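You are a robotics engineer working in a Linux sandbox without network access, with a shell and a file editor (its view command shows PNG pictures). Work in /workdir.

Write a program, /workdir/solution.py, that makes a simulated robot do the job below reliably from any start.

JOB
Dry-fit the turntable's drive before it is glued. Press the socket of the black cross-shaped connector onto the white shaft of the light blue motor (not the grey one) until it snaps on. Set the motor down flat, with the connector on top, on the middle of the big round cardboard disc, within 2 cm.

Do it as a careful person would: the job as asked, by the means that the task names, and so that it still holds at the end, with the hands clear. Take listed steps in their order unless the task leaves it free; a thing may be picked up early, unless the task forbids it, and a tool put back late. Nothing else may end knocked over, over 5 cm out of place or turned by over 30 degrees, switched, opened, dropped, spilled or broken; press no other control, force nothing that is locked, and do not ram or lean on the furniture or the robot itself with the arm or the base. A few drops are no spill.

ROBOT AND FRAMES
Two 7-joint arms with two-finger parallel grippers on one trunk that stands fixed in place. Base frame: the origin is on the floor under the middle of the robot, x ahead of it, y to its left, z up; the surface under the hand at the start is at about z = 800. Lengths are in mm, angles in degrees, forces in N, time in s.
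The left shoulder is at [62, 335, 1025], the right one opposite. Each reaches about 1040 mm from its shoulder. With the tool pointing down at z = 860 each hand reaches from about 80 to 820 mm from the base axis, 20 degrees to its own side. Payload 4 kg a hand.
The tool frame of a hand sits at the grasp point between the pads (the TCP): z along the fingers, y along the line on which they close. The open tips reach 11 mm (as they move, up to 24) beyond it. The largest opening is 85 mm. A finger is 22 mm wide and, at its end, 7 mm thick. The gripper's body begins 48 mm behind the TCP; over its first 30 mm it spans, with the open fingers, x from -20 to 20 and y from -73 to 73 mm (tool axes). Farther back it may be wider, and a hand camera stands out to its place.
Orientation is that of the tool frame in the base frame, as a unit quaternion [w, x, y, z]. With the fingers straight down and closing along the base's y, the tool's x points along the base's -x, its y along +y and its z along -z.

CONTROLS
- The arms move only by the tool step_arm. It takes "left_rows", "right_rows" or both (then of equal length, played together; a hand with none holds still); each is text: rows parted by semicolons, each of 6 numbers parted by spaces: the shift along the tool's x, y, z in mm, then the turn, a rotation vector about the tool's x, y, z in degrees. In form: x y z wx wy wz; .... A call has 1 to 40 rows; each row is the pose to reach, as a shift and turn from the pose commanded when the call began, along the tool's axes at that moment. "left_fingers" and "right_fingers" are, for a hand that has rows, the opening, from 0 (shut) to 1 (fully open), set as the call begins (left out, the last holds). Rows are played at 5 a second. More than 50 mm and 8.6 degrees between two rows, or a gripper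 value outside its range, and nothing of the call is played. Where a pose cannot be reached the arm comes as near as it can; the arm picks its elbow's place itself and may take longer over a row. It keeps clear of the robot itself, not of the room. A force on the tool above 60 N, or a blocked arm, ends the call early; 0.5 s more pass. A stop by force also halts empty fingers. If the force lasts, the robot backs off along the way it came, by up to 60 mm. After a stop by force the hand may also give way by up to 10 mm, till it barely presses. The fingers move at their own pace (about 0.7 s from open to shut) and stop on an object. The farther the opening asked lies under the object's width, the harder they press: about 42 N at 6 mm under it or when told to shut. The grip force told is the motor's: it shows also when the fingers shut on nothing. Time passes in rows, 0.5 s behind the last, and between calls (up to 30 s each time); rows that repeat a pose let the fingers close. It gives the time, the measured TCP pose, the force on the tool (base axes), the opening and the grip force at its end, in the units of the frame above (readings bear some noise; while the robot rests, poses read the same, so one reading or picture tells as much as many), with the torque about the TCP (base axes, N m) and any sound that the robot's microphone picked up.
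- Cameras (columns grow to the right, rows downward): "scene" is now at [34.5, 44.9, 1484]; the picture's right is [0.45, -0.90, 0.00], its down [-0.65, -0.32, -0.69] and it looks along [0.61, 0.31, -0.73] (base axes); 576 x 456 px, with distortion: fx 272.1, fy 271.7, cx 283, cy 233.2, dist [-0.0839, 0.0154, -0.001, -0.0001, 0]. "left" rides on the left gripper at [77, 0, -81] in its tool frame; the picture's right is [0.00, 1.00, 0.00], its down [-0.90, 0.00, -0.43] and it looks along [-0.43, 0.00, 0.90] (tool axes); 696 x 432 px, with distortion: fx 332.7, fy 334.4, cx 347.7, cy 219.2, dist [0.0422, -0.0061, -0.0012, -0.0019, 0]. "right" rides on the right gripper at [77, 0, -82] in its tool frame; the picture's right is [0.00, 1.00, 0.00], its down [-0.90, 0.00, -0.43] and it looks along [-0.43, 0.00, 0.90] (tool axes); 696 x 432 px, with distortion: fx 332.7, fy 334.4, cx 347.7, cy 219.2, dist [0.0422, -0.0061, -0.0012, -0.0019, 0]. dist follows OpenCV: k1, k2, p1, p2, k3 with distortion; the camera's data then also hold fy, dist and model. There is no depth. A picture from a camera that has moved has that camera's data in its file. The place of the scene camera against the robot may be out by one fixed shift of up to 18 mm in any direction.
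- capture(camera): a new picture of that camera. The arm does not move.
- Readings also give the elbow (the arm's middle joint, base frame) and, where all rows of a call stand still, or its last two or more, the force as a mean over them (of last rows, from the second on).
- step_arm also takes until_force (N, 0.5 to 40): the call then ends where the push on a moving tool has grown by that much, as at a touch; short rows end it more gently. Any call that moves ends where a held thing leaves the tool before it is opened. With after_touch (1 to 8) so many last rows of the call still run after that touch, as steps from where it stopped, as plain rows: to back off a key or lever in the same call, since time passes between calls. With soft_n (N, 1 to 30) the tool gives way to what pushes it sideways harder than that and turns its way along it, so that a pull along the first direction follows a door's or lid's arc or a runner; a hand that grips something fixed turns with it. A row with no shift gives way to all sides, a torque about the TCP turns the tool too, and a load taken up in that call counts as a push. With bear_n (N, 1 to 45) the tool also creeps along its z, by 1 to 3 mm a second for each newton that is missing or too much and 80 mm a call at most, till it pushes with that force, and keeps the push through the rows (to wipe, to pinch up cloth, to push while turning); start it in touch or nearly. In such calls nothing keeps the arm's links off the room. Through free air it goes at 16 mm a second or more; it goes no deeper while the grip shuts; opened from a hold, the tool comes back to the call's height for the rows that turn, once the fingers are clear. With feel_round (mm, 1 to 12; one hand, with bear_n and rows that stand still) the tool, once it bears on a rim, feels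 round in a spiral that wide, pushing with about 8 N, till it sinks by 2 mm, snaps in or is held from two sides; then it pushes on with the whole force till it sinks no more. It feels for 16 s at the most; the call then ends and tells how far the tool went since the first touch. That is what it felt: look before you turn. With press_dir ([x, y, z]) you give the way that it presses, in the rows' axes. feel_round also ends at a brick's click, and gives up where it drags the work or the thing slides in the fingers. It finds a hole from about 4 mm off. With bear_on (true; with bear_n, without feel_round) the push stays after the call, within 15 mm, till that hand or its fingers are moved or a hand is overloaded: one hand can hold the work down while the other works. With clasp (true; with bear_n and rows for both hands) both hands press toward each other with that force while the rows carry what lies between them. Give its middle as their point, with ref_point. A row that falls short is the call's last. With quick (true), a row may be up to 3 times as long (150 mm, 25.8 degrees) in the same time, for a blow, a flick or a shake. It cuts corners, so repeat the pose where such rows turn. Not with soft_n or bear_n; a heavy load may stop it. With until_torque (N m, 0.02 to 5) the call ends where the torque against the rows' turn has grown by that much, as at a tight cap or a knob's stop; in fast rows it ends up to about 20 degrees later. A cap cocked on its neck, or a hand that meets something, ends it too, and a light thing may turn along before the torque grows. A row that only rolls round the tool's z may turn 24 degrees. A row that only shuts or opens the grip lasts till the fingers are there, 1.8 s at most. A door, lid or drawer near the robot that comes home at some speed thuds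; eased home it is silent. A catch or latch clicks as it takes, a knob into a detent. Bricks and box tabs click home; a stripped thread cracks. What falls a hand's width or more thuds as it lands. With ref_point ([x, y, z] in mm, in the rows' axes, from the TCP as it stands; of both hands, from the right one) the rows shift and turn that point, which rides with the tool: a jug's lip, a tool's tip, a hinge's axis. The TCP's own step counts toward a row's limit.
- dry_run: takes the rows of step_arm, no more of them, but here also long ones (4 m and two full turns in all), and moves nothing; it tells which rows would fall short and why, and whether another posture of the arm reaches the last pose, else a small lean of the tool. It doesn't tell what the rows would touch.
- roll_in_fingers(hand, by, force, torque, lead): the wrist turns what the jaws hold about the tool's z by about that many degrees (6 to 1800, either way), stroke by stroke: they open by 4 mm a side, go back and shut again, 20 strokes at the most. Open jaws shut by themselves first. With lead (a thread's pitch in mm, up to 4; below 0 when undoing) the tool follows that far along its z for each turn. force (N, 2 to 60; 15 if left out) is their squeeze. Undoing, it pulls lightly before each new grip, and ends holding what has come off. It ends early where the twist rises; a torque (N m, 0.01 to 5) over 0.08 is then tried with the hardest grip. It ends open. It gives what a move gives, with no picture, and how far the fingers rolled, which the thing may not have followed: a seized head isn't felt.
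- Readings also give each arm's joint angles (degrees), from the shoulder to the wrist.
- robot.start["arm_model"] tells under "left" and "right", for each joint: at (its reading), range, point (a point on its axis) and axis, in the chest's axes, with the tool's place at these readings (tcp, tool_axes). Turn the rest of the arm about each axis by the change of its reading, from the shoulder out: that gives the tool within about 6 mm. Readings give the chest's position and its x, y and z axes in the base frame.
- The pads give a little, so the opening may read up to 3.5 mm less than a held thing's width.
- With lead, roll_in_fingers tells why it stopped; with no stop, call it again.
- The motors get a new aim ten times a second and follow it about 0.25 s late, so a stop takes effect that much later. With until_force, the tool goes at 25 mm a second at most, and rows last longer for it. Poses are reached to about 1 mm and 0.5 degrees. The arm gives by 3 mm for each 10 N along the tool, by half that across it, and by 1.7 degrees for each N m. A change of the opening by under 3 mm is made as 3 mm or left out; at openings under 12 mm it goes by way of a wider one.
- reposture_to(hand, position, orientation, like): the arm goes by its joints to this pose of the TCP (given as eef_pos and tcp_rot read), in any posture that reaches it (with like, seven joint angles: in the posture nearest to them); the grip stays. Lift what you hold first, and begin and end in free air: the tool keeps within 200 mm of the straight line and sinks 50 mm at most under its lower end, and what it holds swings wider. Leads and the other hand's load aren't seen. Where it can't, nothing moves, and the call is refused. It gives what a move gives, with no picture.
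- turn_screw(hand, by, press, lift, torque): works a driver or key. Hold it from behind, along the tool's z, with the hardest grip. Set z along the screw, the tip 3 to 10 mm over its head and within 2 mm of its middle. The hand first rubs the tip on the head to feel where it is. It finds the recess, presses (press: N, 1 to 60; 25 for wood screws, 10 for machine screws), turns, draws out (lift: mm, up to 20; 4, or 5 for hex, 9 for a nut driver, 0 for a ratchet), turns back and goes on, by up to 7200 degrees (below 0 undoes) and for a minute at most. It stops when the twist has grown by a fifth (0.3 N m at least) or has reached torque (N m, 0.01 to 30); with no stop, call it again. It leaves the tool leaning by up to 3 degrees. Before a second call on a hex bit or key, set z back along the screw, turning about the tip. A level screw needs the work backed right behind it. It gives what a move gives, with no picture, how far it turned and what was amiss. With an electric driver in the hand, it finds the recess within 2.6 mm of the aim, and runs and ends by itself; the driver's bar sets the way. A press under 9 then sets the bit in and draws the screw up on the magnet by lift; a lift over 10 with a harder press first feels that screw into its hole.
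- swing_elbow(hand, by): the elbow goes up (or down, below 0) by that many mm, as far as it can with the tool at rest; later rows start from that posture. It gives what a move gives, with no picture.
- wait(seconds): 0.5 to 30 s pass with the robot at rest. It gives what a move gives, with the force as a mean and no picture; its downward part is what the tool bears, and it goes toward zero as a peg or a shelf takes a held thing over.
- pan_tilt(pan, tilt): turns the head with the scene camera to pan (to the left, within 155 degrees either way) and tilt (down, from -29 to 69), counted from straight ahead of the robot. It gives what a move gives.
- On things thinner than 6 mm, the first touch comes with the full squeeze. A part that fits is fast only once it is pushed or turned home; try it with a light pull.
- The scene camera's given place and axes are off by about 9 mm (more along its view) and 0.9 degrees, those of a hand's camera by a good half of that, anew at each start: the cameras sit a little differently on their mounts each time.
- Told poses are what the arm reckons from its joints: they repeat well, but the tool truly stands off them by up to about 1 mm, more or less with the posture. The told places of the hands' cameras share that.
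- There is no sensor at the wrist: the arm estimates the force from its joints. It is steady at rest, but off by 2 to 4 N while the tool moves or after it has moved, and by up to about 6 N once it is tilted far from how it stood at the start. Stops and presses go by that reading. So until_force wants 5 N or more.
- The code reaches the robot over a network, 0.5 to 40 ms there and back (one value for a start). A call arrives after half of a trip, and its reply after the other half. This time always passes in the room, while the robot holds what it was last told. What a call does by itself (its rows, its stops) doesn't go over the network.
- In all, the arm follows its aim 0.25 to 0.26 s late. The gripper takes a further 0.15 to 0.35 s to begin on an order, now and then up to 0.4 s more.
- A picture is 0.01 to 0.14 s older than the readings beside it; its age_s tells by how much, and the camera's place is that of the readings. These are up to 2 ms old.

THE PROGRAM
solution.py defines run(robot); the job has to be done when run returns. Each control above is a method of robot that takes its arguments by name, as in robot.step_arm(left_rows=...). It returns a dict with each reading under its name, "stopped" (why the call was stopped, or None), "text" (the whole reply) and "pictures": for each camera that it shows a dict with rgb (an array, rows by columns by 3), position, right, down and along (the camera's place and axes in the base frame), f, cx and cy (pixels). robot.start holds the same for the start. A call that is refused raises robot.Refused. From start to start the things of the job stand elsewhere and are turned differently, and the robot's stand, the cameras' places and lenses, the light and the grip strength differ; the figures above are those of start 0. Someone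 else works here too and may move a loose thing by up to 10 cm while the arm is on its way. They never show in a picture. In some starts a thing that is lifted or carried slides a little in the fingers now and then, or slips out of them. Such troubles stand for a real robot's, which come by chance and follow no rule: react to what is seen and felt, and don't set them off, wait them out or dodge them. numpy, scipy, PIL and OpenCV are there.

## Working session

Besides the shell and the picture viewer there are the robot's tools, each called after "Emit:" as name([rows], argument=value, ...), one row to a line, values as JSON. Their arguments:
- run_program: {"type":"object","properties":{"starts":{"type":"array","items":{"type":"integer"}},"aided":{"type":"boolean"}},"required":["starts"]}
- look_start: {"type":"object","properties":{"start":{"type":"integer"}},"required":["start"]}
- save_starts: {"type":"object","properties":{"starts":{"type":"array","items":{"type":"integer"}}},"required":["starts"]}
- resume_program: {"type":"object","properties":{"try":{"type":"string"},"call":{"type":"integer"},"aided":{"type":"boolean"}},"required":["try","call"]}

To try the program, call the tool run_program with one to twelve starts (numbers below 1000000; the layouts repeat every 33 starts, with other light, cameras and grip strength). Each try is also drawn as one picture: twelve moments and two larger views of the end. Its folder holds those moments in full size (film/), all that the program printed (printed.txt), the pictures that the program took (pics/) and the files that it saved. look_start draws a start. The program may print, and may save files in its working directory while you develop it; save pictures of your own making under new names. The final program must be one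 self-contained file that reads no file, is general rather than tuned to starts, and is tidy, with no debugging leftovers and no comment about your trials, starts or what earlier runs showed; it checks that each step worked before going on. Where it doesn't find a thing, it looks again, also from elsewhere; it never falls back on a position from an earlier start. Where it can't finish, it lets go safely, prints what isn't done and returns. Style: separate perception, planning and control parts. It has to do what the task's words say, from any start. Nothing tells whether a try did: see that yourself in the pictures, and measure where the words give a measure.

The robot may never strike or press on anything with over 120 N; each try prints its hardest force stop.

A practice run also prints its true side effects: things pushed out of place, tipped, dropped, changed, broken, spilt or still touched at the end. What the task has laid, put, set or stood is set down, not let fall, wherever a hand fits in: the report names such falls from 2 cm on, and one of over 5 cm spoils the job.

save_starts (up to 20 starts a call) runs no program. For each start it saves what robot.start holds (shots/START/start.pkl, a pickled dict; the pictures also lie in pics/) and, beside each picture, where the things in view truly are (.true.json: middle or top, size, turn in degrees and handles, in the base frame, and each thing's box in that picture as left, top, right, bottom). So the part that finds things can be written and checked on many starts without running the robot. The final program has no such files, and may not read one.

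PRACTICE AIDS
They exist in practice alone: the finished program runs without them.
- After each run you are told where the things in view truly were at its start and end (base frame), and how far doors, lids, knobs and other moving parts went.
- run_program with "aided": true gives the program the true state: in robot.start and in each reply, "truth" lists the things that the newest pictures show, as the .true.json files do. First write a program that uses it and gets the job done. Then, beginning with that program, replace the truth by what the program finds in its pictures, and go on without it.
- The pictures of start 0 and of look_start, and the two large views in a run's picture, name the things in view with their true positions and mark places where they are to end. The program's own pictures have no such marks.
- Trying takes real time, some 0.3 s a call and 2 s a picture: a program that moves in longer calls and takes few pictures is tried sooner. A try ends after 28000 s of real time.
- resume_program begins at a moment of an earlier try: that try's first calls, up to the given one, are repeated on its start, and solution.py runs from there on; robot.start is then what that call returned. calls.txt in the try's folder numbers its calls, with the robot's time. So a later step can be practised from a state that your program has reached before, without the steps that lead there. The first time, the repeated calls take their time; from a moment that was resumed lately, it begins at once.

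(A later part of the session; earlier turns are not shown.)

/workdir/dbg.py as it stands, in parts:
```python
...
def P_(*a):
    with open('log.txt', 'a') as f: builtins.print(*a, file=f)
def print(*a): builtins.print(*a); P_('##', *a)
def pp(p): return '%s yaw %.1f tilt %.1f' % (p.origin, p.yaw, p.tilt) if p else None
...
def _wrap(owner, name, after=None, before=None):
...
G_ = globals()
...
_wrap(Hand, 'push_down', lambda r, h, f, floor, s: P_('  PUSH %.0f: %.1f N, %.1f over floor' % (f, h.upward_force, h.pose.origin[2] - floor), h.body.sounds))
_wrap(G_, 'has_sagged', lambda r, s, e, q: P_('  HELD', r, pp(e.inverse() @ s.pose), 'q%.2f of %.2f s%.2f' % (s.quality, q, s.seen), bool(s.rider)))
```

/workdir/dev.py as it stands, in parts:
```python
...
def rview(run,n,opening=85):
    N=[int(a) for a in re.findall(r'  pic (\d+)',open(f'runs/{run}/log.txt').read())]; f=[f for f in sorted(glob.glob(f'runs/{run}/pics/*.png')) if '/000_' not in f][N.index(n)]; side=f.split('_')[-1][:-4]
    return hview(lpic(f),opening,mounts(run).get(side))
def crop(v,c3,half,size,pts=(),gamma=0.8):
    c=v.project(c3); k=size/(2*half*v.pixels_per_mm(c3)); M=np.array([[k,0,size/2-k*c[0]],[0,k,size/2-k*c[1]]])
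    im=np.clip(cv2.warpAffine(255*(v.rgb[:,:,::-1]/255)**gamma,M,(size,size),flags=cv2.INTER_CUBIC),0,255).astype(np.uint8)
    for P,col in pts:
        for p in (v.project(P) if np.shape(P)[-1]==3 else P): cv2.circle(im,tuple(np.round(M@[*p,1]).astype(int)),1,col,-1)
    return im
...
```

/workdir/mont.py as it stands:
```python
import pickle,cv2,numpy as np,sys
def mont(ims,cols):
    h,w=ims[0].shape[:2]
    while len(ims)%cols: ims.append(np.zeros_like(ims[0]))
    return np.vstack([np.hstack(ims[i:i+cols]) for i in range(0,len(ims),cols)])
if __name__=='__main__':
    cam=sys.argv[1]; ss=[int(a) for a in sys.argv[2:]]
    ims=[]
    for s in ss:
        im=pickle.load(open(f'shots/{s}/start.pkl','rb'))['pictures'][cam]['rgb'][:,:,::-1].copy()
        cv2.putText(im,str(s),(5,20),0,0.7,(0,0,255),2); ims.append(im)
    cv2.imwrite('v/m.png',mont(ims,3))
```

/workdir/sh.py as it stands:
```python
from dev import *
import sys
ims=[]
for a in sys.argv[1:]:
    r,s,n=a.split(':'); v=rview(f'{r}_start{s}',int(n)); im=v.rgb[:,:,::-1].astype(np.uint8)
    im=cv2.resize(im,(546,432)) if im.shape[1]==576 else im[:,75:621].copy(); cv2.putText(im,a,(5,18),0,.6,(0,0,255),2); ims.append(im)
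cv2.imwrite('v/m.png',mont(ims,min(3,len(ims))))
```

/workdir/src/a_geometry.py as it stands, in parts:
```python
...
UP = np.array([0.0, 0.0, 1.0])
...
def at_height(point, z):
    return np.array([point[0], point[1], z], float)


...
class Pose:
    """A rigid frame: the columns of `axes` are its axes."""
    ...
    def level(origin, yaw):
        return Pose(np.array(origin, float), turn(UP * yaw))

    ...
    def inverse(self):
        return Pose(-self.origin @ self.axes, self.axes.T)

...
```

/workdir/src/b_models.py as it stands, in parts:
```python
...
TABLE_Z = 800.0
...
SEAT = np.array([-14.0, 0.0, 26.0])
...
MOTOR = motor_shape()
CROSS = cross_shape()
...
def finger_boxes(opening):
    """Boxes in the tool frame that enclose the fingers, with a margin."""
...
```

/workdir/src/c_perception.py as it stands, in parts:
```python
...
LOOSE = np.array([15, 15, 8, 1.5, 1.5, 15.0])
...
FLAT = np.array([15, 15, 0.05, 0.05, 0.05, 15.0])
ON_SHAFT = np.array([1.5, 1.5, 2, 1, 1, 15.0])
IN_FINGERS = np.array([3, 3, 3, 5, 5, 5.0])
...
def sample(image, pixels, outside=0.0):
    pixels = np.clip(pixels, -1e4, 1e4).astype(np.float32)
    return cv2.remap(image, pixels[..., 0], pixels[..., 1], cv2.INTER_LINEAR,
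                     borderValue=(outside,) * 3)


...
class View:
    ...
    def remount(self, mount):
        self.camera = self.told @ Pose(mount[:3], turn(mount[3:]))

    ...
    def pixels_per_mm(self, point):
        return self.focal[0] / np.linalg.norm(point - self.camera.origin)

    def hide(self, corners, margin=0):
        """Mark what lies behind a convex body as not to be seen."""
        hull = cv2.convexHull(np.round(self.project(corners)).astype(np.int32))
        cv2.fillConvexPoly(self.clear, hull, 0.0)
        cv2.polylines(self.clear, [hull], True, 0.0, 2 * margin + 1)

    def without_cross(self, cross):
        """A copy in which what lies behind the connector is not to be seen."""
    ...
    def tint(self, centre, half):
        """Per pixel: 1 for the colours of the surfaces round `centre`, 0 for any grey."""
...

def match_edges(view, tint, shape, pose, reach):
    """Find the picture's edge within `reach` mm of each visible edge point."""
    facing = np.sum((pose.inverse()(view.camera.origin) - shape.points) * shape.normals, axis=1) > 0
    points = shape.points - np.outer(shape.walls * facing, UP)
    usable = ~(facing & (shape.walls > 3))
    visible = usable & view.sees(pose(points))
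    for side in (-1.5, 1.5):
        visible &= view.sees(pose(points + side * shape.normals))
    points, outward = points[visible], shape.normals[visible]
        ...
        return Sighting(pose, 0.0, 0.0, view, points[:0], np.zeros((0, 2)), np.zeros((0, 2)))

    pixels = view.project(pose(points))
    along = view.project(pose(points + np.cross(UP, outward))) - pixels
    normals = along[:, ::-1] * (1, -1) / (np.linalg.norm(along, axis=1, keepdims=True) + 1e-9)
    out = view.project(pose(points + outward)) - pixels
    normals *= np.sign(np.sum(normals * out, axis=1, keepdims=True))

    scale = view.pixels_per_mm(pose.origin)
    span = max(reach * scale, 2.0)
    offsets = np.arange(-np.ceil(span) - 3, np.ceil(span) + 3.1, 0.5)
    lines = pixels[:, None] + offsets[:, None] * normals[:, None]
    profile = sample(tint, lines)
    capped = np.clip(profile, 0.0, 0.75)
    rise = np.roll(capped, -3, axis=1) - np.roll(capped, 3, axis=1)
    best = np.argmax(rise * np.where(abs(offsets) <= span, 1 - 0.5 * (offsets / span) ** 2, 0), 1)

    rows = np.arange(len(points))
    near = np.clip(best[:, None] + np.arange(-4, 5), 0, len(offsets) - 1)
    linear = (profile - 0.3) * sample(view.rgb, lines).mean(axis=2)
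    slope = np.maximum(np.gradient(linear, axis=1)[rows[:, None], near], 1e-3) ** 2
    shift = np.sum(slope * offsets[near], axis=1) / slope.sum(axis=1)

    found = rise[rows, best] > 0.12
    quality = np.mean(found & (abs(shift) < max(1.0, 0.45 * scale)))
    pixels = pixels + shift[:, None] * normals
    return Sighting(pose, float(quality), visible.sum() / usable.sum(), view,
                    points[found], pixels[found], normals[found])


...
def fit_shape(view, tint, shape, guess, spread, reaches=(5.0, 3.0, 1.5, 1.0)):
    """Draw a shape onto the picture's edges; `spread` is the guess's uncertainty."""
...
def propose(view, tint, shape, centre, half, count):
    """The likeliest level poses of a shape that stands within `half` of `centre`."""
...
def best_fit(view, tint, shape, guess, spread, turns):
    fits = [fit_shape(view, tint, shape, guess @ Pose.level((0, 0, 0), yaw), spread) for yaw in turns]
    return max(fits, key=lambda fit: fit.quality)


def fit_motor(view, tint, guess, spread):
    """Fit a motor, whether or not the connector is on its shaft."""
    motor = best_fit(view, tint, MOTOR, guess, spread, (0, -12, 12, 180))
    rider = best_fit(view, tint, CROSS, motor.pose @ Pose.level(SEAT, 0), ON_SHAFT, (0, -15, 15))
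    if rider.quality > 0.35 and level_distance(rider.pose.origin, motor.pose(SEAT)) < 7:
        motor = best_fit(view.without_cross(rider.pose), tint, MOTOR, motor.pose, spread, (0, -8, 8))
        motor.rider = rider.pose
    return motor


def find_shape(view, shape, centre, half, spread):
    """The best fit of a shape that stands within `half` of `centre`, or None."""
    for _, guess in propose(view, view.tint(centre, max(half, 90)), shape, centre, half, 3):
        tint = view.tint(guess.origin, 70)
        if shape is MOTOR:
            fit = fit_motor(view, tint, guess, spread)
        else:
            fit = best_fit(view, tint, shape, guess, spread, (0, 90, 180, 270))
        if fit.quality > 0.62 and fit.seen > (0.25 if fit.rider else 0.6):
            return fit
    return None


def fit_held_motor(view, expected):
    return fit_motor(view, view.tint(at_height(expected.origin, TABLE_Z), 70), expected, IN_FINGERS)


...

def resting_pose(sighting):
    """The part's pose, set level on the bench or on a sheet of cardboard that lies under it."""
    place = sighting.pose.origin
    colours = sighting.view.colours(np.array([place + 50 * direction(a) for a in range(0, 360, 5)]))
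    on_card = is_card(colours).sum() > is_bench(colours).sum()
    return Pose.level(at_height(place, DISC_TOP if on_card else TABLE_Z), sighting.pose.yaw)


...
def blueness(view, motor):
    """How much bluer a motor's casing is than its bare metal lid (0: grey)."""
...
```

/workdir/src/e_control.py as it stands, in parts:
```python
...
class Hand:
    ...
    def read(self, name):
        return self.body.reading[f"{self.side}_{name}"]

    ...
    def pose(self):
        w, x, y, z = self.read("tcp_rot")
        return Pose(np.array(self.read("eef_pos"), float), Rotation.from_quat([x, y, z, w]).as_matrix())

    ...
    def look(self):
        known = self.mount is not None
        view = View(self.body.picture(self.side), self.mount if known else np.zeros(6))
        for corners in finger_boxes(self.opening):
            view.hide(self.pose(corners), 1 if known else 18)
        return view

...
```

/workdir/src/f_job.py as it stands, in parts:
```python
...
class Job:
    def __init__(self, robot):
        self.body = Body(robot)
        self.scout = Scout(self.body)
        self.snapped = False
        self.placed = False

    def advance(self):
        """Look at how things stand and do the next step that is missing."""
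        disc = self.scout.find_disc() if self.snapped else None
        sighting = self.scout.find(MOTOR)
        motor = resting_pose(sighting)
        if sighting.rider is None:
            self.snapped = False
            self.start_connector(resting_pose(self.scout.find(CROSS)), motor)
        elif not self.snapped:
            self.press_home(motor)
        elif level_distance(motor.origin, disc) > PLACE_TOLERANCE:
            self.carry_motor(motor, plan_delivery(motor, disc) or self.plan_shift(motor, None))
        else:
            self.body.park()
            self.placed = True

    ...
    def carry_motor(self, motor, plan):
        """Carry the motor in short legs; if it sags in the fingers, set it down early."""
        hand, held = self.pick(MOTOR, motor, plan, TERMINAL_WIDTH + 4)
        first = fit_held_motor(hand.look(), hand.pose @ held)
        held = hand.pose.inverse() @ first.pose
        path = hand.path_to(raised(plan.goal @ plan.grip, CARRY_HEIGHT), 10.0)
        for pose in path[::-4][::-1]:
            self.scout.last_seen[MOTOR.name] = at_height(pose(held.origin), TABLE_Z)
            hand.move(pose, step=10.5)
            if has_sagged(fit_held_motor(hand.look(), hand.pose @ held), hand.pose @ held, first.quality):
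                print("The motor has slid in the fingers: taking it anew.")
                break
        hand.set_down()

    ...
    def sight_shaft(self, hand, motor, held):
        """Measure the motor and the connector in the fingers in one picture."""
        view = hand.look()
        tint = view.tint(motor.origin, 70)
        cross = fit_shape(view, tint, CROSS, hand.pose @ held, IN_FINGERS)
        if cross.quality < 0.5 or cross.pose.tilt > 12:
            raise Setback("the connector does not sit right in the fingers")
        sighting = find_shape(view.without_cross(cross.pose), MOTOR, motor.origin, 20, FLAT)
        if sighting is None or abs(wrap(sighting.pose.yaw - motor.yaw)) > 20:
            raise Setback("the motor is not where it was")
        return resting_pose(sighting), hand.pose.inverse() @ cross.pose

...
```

View /workdir/v/m.png

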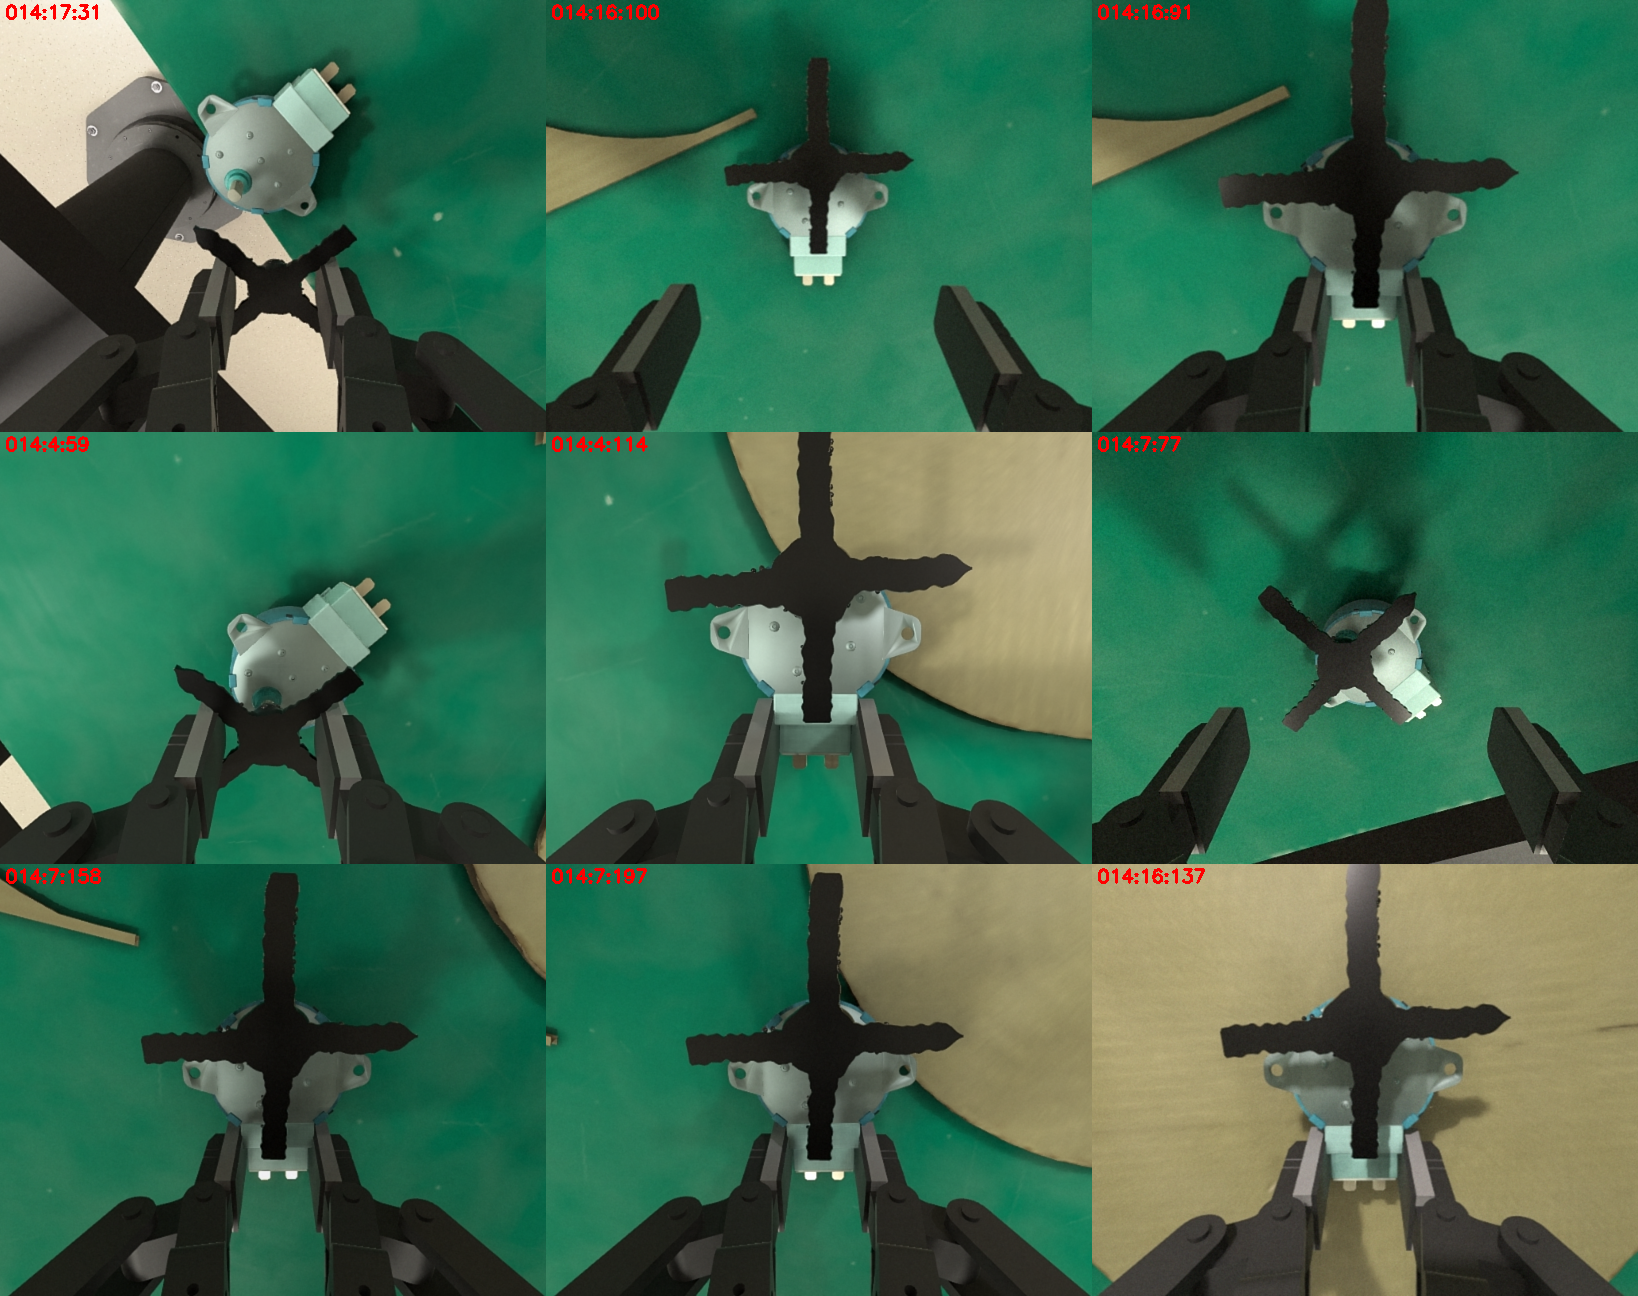

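```bash
cd /workdir && cat > ed.py <<'EOF'
class F:
    def __init__(s,k):
        import glob; s.p=(glob.glob(f'/workdir/src/{k}_*') or ['/workdir/'+k])[0]; s.s=open(s.p).read()
    def __enter__(s): return s
    def __exit__(s,e,*a):
        if not e: open(s.p,'w').write(s.s)
    def r(s,a,b):
        assert s.s.count(a)==1,(s.s.count(a),a); s.s=s.s.replace(a,b)
    def sub(s,a,b,new):
        i=s.s.index(a); j=s.s.index(b,i) if b else len(s.s); s.s=s.s[:i]+new+s.s[j:]
EOF
python - <<'EOF'
from ed import F
with F('c') as f:
    f.sub("    scale = view.pixels_per_mm(pose.origin)\n    span","    quality = np.mean",'''    scale = view.pixels_per_mm(pose.origin)
    shift, found = nearest_edges(view, tint, pixels, normals, max(reach * scale, 2.0), shape is CROSS)
''')
    f.r("def match_edges(",'''def nearest_edges(view, tint, pixels, normals, span, dark):
    """How far along each normal grey turns to colour or, for a `dark` part, dark to light."""
    def rise(values):
        return np.maximum(np.roll(values, -3, axis=1) - np.roll(values, 3, axis=1), 0)

    offsets = np.arange(-np.ceil(span) - 3, np.ceil(span) + 3.1, 0.5)
    lines = pixels[:, None] + offsets[:, None] * normals[:, None]
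    colour, light = sample(tint, lines), sample(view.rgb, lines).mean(axis=2)
    colouring = rise(np.clip(colour, 0.0, 0.75))
    lightening = rise(0.5 * np.log(light + 15)) * dark
    strength = colouring + lightening
    best = np.argmax(strength * np.where(abs(offsets) <= span, 1 - 0.5 * (offsets / span) ** 2, 0), 1)

    rows = np.arange(len(pixels))
    by_light = lightening[rows, best] > colouring[rows, best]
    signal = np.where(by_light[:, None], light, (colour - 0.3) * light)
    near = np.clip(best[:, None] + np.arange(-4, 5), 0, len(offsets) - 1)
    slope = np.maximum(np.gradient(signal, axis=1)[rows[:, None], near], 1e-3) ** 2
    return np.sum(slope * offsets[near], axis=1) / slope.sum(axis=1), strength[rows, best] > 0.12


def match_edges(''')
    f.sub("def fit_motor(","def find_shape",'''def fit_motor(view, tint, guess, spread):
    """Fit a motor, whether or not the connector is on its shaft."""
    rider = find_shape(view, CROSS, guess.origin + UP * SEAT[2], 26, ON_SHAFT)
    if rider is None:
        return best_fit(view, tint, MOTOR, guess, spread, (0, -12, 12, 180))
    guess = Pose.level(at_height(rider.pose(-SEAT), guess.origin[2]), rider.pose.yaw)
    motor = best_fit(view.without_cross(rider.pose), tint, MOTOR, guess, spread, (0, -12, 12))
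    motor.rider = rider.pose
    return motor


''')
    f.r("ON_SHAFT = np.array([1.5, 1.5, 2, 1, 1, 15.0])","ON_SHAFT = np.array([15, 15, 4, 2, 2, 15.0])")
    f.sub("def fit_held_motor","def resting_pose",'''def fit_held(view, shape, expected):
    """Fit a part that hangs in the fingers."""
    return fit_shape(view, view.tint(at_height(expected.origin, TABLE_Z), 90), shape, expected, IN_FINGERS)


def has_sagged(view, shape, expected, usual_quality):
    """Whether a held part hangs clearly lower than expected, or no longer matches at all."""
    sighting = fit_held(view, shape, expected)
    drop = np.max(expected(shape.outline)[:, 2] - sighting.pose(shape.outline)[:, 2])
    return drop > 8 or sighting.quality < 0.5 * usual_quality


''')
with F('f') as f:
    f.sub("        first = fit_held_motor","        path =",'''        shape, place = (CROSS, Pose.level(SEAT, 0)) if self.started else (MOTOR, Pose.level((0, 0, 0), 0))
        first = fit_held(hand.look(), shape, hand.pose @ held @ place)
        watched = hand.pose.inverse() @ first.pose
''')
    f.r("has_sagged(fit_held_motor(hand.look(), hand.pose @ held), hand.pose @ held, first.quality)","has_sagged(hand.look(), shape, hand.pose @ watched, first.quality)")
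    f.r('''        if sighting.rider is None:
''','''        self.started = sighting.rider is not None
        if not self.started:
''')
    f.r("        self.snapped = False\n        self.placed","        self.started = False\n        self.snapped = False\n        self.placed")
    f.r('''        tint = view.tint(motor.origin, 70)
        cross = fit_shape(view, tint, CROSS, hand.pose @ held, IN_FINGERS)
''','''        cross = fit_held(view, CROSS, hand.pose @ held)
''')
with F('dbg.py') as f:
    f.sub("_wrap(G_, 'has_sagged'",None,'''_wrap(G_, 'fit_held', lambda s, v, sh, e: P_('  HELD', sh.name, pp(e.inverse() @ s.pose), 'q%.2f s%.2f' % (s.quality, s.seen)))
''')
EOF
cat > replay.py <<'EOF'
"""Re-run find_shape on all logged pictures of the given runs; print the weak ones."""
from dev import *
import sys,time
from multiprocessing import Pool
def one(d):
    run=d.split('/')[1]; out=[]; M={}; op=85; Q=[]
    L=open(d+'/log.txt').read().split('  pic ')
    for prev,blk in zip(L,L[1:]):
        n,side=blk.split()[:2]; o=re.findall(r' op ([\d.]+)',prev); op=float(o[-1]) if o else op
        m=re.findall(r'FIND (\w+) \[(.*?)\] -> (.*)',blk)
        if m and op>80:
            name,c,old=m[-1]; v=rview(run,int(n),op); v.clear[:]=1; v.remount(M.get(side,np.zeros(6)))
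            for b in finger_boxes(op): v.hide(v.tool(b),1 if side in M else 18)
            sh=MOTOR if name=='motor' else CROSS; t=time.time()
            r=find_shape(v,sh,np.array(c.split(),float),60,LOOSE); rq=fit_shape(v,v.tint(r.pose.origin,70),CROSS,r.rider,ON_SHAFT).quality if r and r.rider else 0
            Q.append((name,r.quality if r else 0,rq,r.seen if r else 0,blueness(r.view,r.pose) if r and sh is MOTOR else 1,time.time()-t))
            if not r or r.quality<.72 or 0<rq<.72 or Q[-1][4]<.15: out.append('%s:%s %s q%.2f rider %.2f seen %.2f blue %.2f %.1fs | %s'%(run,n,*Q[-1],old[:70]))
        if 'MOUNT' in blk: M[side]=np.array(eval(re.search(r'MOUNT (\[.*?\])',blk).group(1)))
    return out,Q
if __name__=='__main__':
    D=[d for a in sys.argv[1:] for d in sorted(glob.glob(f'runs/{a}*')) if d!='runs/014_start17']; Q=[]
    for out,q in Pool(2).map(one,D):
        Q+=q
        for l in out: print(l)
    for k,sel in (('cross',[q[1] for q in Q if q[0]!='motor']),('bare',[q[1] for q in Q if q[0]=='motor' and not q[2]]),('ridden',[q[1] for q in Q if q[2]]),('rider',[q[2] for q in Q if q[2]]),('seen',[q[3] for q in Q if q[2]]),('time',[q[5] for q in Q])): print(k,len(sel),np.percentile(sel,[0,5,25,50,100]))
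EOF
export OMP_NUM_THREADS=1; time python replay.py 011 014
```

```text
011_start0:146 motor q0.00 rider 0.00 seen 0.00 blue 1.00 0.0s | None
011_start0:166 motor q0.00 rider 0.00 seen 0.00 blue 1.00 0.3s | ('[851.2  48.8 805. ] yaw 160.3 tilt 0.3', 'q0.86 s0.62', '[-14.1  -0.
011_start10:95 motor q0.00 rider 0.00 seen 0.00 blue 1.00 0.4s | ('[799.9 -50.6 804.7] yaw -138.5 tilt 0.7', 'q0.87 s0.55', '[-13.4  -0
011_start3:184 motor q0.00 rider 0.00 seen 0.00 blue 1.00 0.3s | ('[799.7 -49.7 804.3] yaw -178.6 tilt 0.6', 'q0.87 s0.56', '[-13.7   0
014_start0:122 motor q0.91 rider 0.96 seen 0.45 blue 0.13 0.3s | ('[530.3 130.9 802. ] yaw -134.8 tilt 1.8', 'q0.91 s0.46', '[-13.2  -0
014_start0:128 motor q0.90 rider 0.94 seen 0.41 blue 0.10 0.3s | ('[530.4 131.  802. ] yaw -134.6 tilt 1.7', 'q0.91 s0.45', '[-12.9  -0
014_start0:134 motor q0.90 rider 0.95 seen 0.43 blue 0.15 0.3s | ('[530.6 130.9 802.6] yaw -134.6 tilt 1.8', 'q0.91 s0.46', '[-12.9  -0
014_start0:139 motor q0.92 rider 0.87 seen 0.52 blue 0.13 0.3s | ('[534.3 129.6 805.7] yaw -135.9 tilt 1.1', 'q0.92 s0.52', '[-13.7  -0
014_start0:173 motor q0.00 rider 0.00 seen 0.00 blue 1.00 0.3s | ('[848.6  50.1 804.3] yaw -154.6 tilt 0.5', 'q0.84 s0.61', '[-14.    0
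014_start16:8 motor q0.95 rider 0.00 seen 1.00 blue 0.12 0.3s | ('[423.  320.4 798. ] yaw 160.8 tilt 0.0', 'q0.95 s1.00', None, 'blue 
014_start16:78 motor q0.63 rider 0.00 seen 1.00 blue 0.16 0.3s | ('[422.9 318.6 800.8] yaw 160.8 tilt 0.5', 'q0.99 s0.52', '[-13.9  -0.
014_start16:100 motor q0.96 rider 0.71 seen 0.54 blue 0.32 0.3s | None
014_start16:116 motor q0.96 rider 0.70 seen 0.54 blue 0.32 0.3s | ('[521.6 220.9 801.1] yaw 157.9 tilt 0.5', 'q0.96 s0.54', '[-14.    0.
014_start16:144 motor q0.00 rider 0.00 seen 0.00 blue 1.00 0.3s | ('[747.   -1.4 803.6] yaw 153.2 tilt 0.3', 'q0.86 s0.53', '[-13.8   0.
014_start2:116 motor q0.00 rider 0.00 seen 0.00 blue 1.00 0.3s | ('[798.8   0.5 803.6] yaw 155.9 tilt 1.0', 'q0.86 s0.53', '[-13.6   0.
014_start4:68 motor q0.00 rider 0.00 seen 0.00 blue 1.00 0.0s | None
014_start4:123 motor q0.00 rider 0.00 seen 0.00 blue 1.00 0.3s | ('[ 640.  -118.2  801.8] yaw -109.1 tilt 0.4', 'q1.00 s0.54', '[-12.4 
014_start4:137 motor q0.00 rider 0.00 seen 0.00 blue 1.00 0.6s | ('[ 644.9 -114.1  798.6] yaw -113.3 tilt 3.6', 'q0.82 s0.32', '[-15.1 
014_start4:159 motor q0.00 rider 0.00 seen 0.00 blue 1.00 0.4s | ('[799.2 -49.2 804.3] yaw -159.2 tilt 1.2', 'q0.85 s0.52', '[-13.6   0
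014_start7:73 motor q0.91 rider 0.99 seen 0.36 blue 0.14 0.3s | ('[435.4 184.7 799.7] yaw -156.0 tilt 1.0', 'q0.91 s0.38', '[-12.5  -0
014_start7:183 motor q0.00 rider 0.00 seen 0.00 blue 1.00 0.3s | None
014_start7:189 motor q0.64 rider 0.00 seen 1.00 blue 0.51 0.3s | ('[599.7  70.6 799.3] yaw -162.6 tilt 0.4', 'q0.98 s0.40', '[-13.2  -0
014_start7:192 motor q0.00 rider 0.00 seen 0.00 blue 1.00 0.3s | ('[599.1  69.4 799.9] yaw -163.3 tilt 0.2', 'q1.00 s0.52', '[-13.7  -0
014_start7:204 motor q0.00 rider 0.00 seen 0.00 blue 1.00 0.3s | None
014_start7:210 motor q0.71 rider 0.00 seen 1.00 blue 0.51 0.3s | ('[627.   51.7 803.7] yaw -159.2 tilt 1.2', 'q0.96 s0.40', '[-12.6  -0
014_start7:213 motor q0.00 rider 0.00 seen 0.00 blue 1.00 0.3s | ('[626.4  50.8 804. ] yaw -159.9 tilt 0.4', 'q0.93 s0.52', '[-13.5  -0
cross 50 [0.95 0.95 0.96 0.98 1.  ]
bare 28 [0.   0.   0.   0.   0.95]
ridden 80 [0.85 0.9  0.91 0.96 1.  ]
rider 80 [0.7  0.76 0.89 0.94 0.99]
seen 80 [0.33 0.34 0.39 0.48 0.66]
time 158 [0.02 0.13 0.15 0.26 0.55]
real	0m23.303s
user	0m37.633s
sys	0m1.134s
```

```bash
cd /workdir && cat > t8.py <<'EOF'
from dev import *
import sys
ims=[]
for a in sys.argv[1:]:
    r,s,n=a.split(':'); run=f'{r}_start{s}'; v=rview(run,int(n))
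    blk=open(f'runs/{run}/log.txt').read().split('  pic %s '%n)[1].split('  pic ')[0]; c=np.array(re.findall(r'FIND motor \[(.*?)\]',blk)[-1].split(),float)
    sc,g=propose(v,v.tint(c,90),MOTOR,c,60,3)[0]; t=v.tint(g.origin,70); c2=g.origin+UP*26
    P=propose(v,v.tint(c2,90),CROSS,c2,26,3); F=[best_fit(v,t,CROSS,p,ON_SHAFT,(0,90,180,270)) for _,p in P]
    f=fit_motor(v,t,g,LOOSE)
    print(a,round(sc,2),g.origin,round(g.yaw),[(round(s,2),p.origin,round(p.yaw)) for s,p in P],[round(f.quality,2) for f in F],'motor',round(f.quality,2),round(f.seen,2),f.pose.origin,round(f.pose.tilt,1))
    ims.append(crop(v,c2,65,330,[(f.pose(MOTOR.points),(255,0,255))]+[(f.pose(CROSS.points),(0,0,255)) for f in F[:1]]+[(f.pixels,(0,255,255)) for f in F[:1]]))
    w=copy(v); w.rgb=np.dstack([np.clip(t*128+64,0,255)]*3); ims.append(crop(w,c2,65,330,gamma=1))
cv2.imwrite('v/m.png',mont(ims,4))
EOF
python t8.py 011:0:166 011:10:95 014:16:78 014:4:123 014:4:137 014:7:183 014:7:192 014:7:213
```

```text
011:0:166 0.79 [850.6  49.2 800. ] 160 [(0.43, array([846.6,  45.2, 826. ]), 72)] [0.26] motor 0.52 1.0 [851.45  48.7  805.42] 0.2
011:10:95 0.82 [798.8 -50.9 800. ] -140 [(0.45, array([808.8, -46.9, 826. ]), 48), (0.33, array([778.8, -66.9, 826. ]), 78)] [0.62, 0.19] motor 0.51 1.0 [800.06 -50.41 805.34] 0.4
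014:16:78 0.78 [422.6 318.7 800. ] 160 [(0.53, array([428.6, 318.7, 826. ]), 60)] [0.3] motor 0.63 1.0 [423.22 318.49 801.53] 0.8
014:4:123 0.72 [ 641.1 -118.7  800. ] -110 [(0.41, array([ 637.1, -110.7,  826. ]), 66)] [0.28] motor 0.61 1.0 [ 640.28 -117.99  802.29] 1.7
014:4:137 0.69 [ 644.7 -111.5  800. ] -110 [(0.56, array([ 646.7, -101.5,  826. ]), 72)] [0.89] motor 0.42 0.68 [ 652.87 -110.31  795.05] 1.0
014:7:183 0.76 [601.1  70.5 800. ] -160 [(0.45, array([605.1,  76.5, 826. ]), 6)] [0.29] motor 0.61 1.0 [599.41  69.99 800.97] 0.6
014:7:192 0.73 [599.7  70.6 800. ] -160 [(0.45, array([601.7,  72.6, 826. ]), 12)] [0.33] motor 0.62 1.0 [599.19  69.48 800.16] 0.5
014:7:213 0.75 [627.   49.7 804. ] -160 [(0.44, array([629. ,  55.7, 830. ]), 18)] [0.29] motor 0.6 1.0 [626.31  50.77 803.77] 0.8
```

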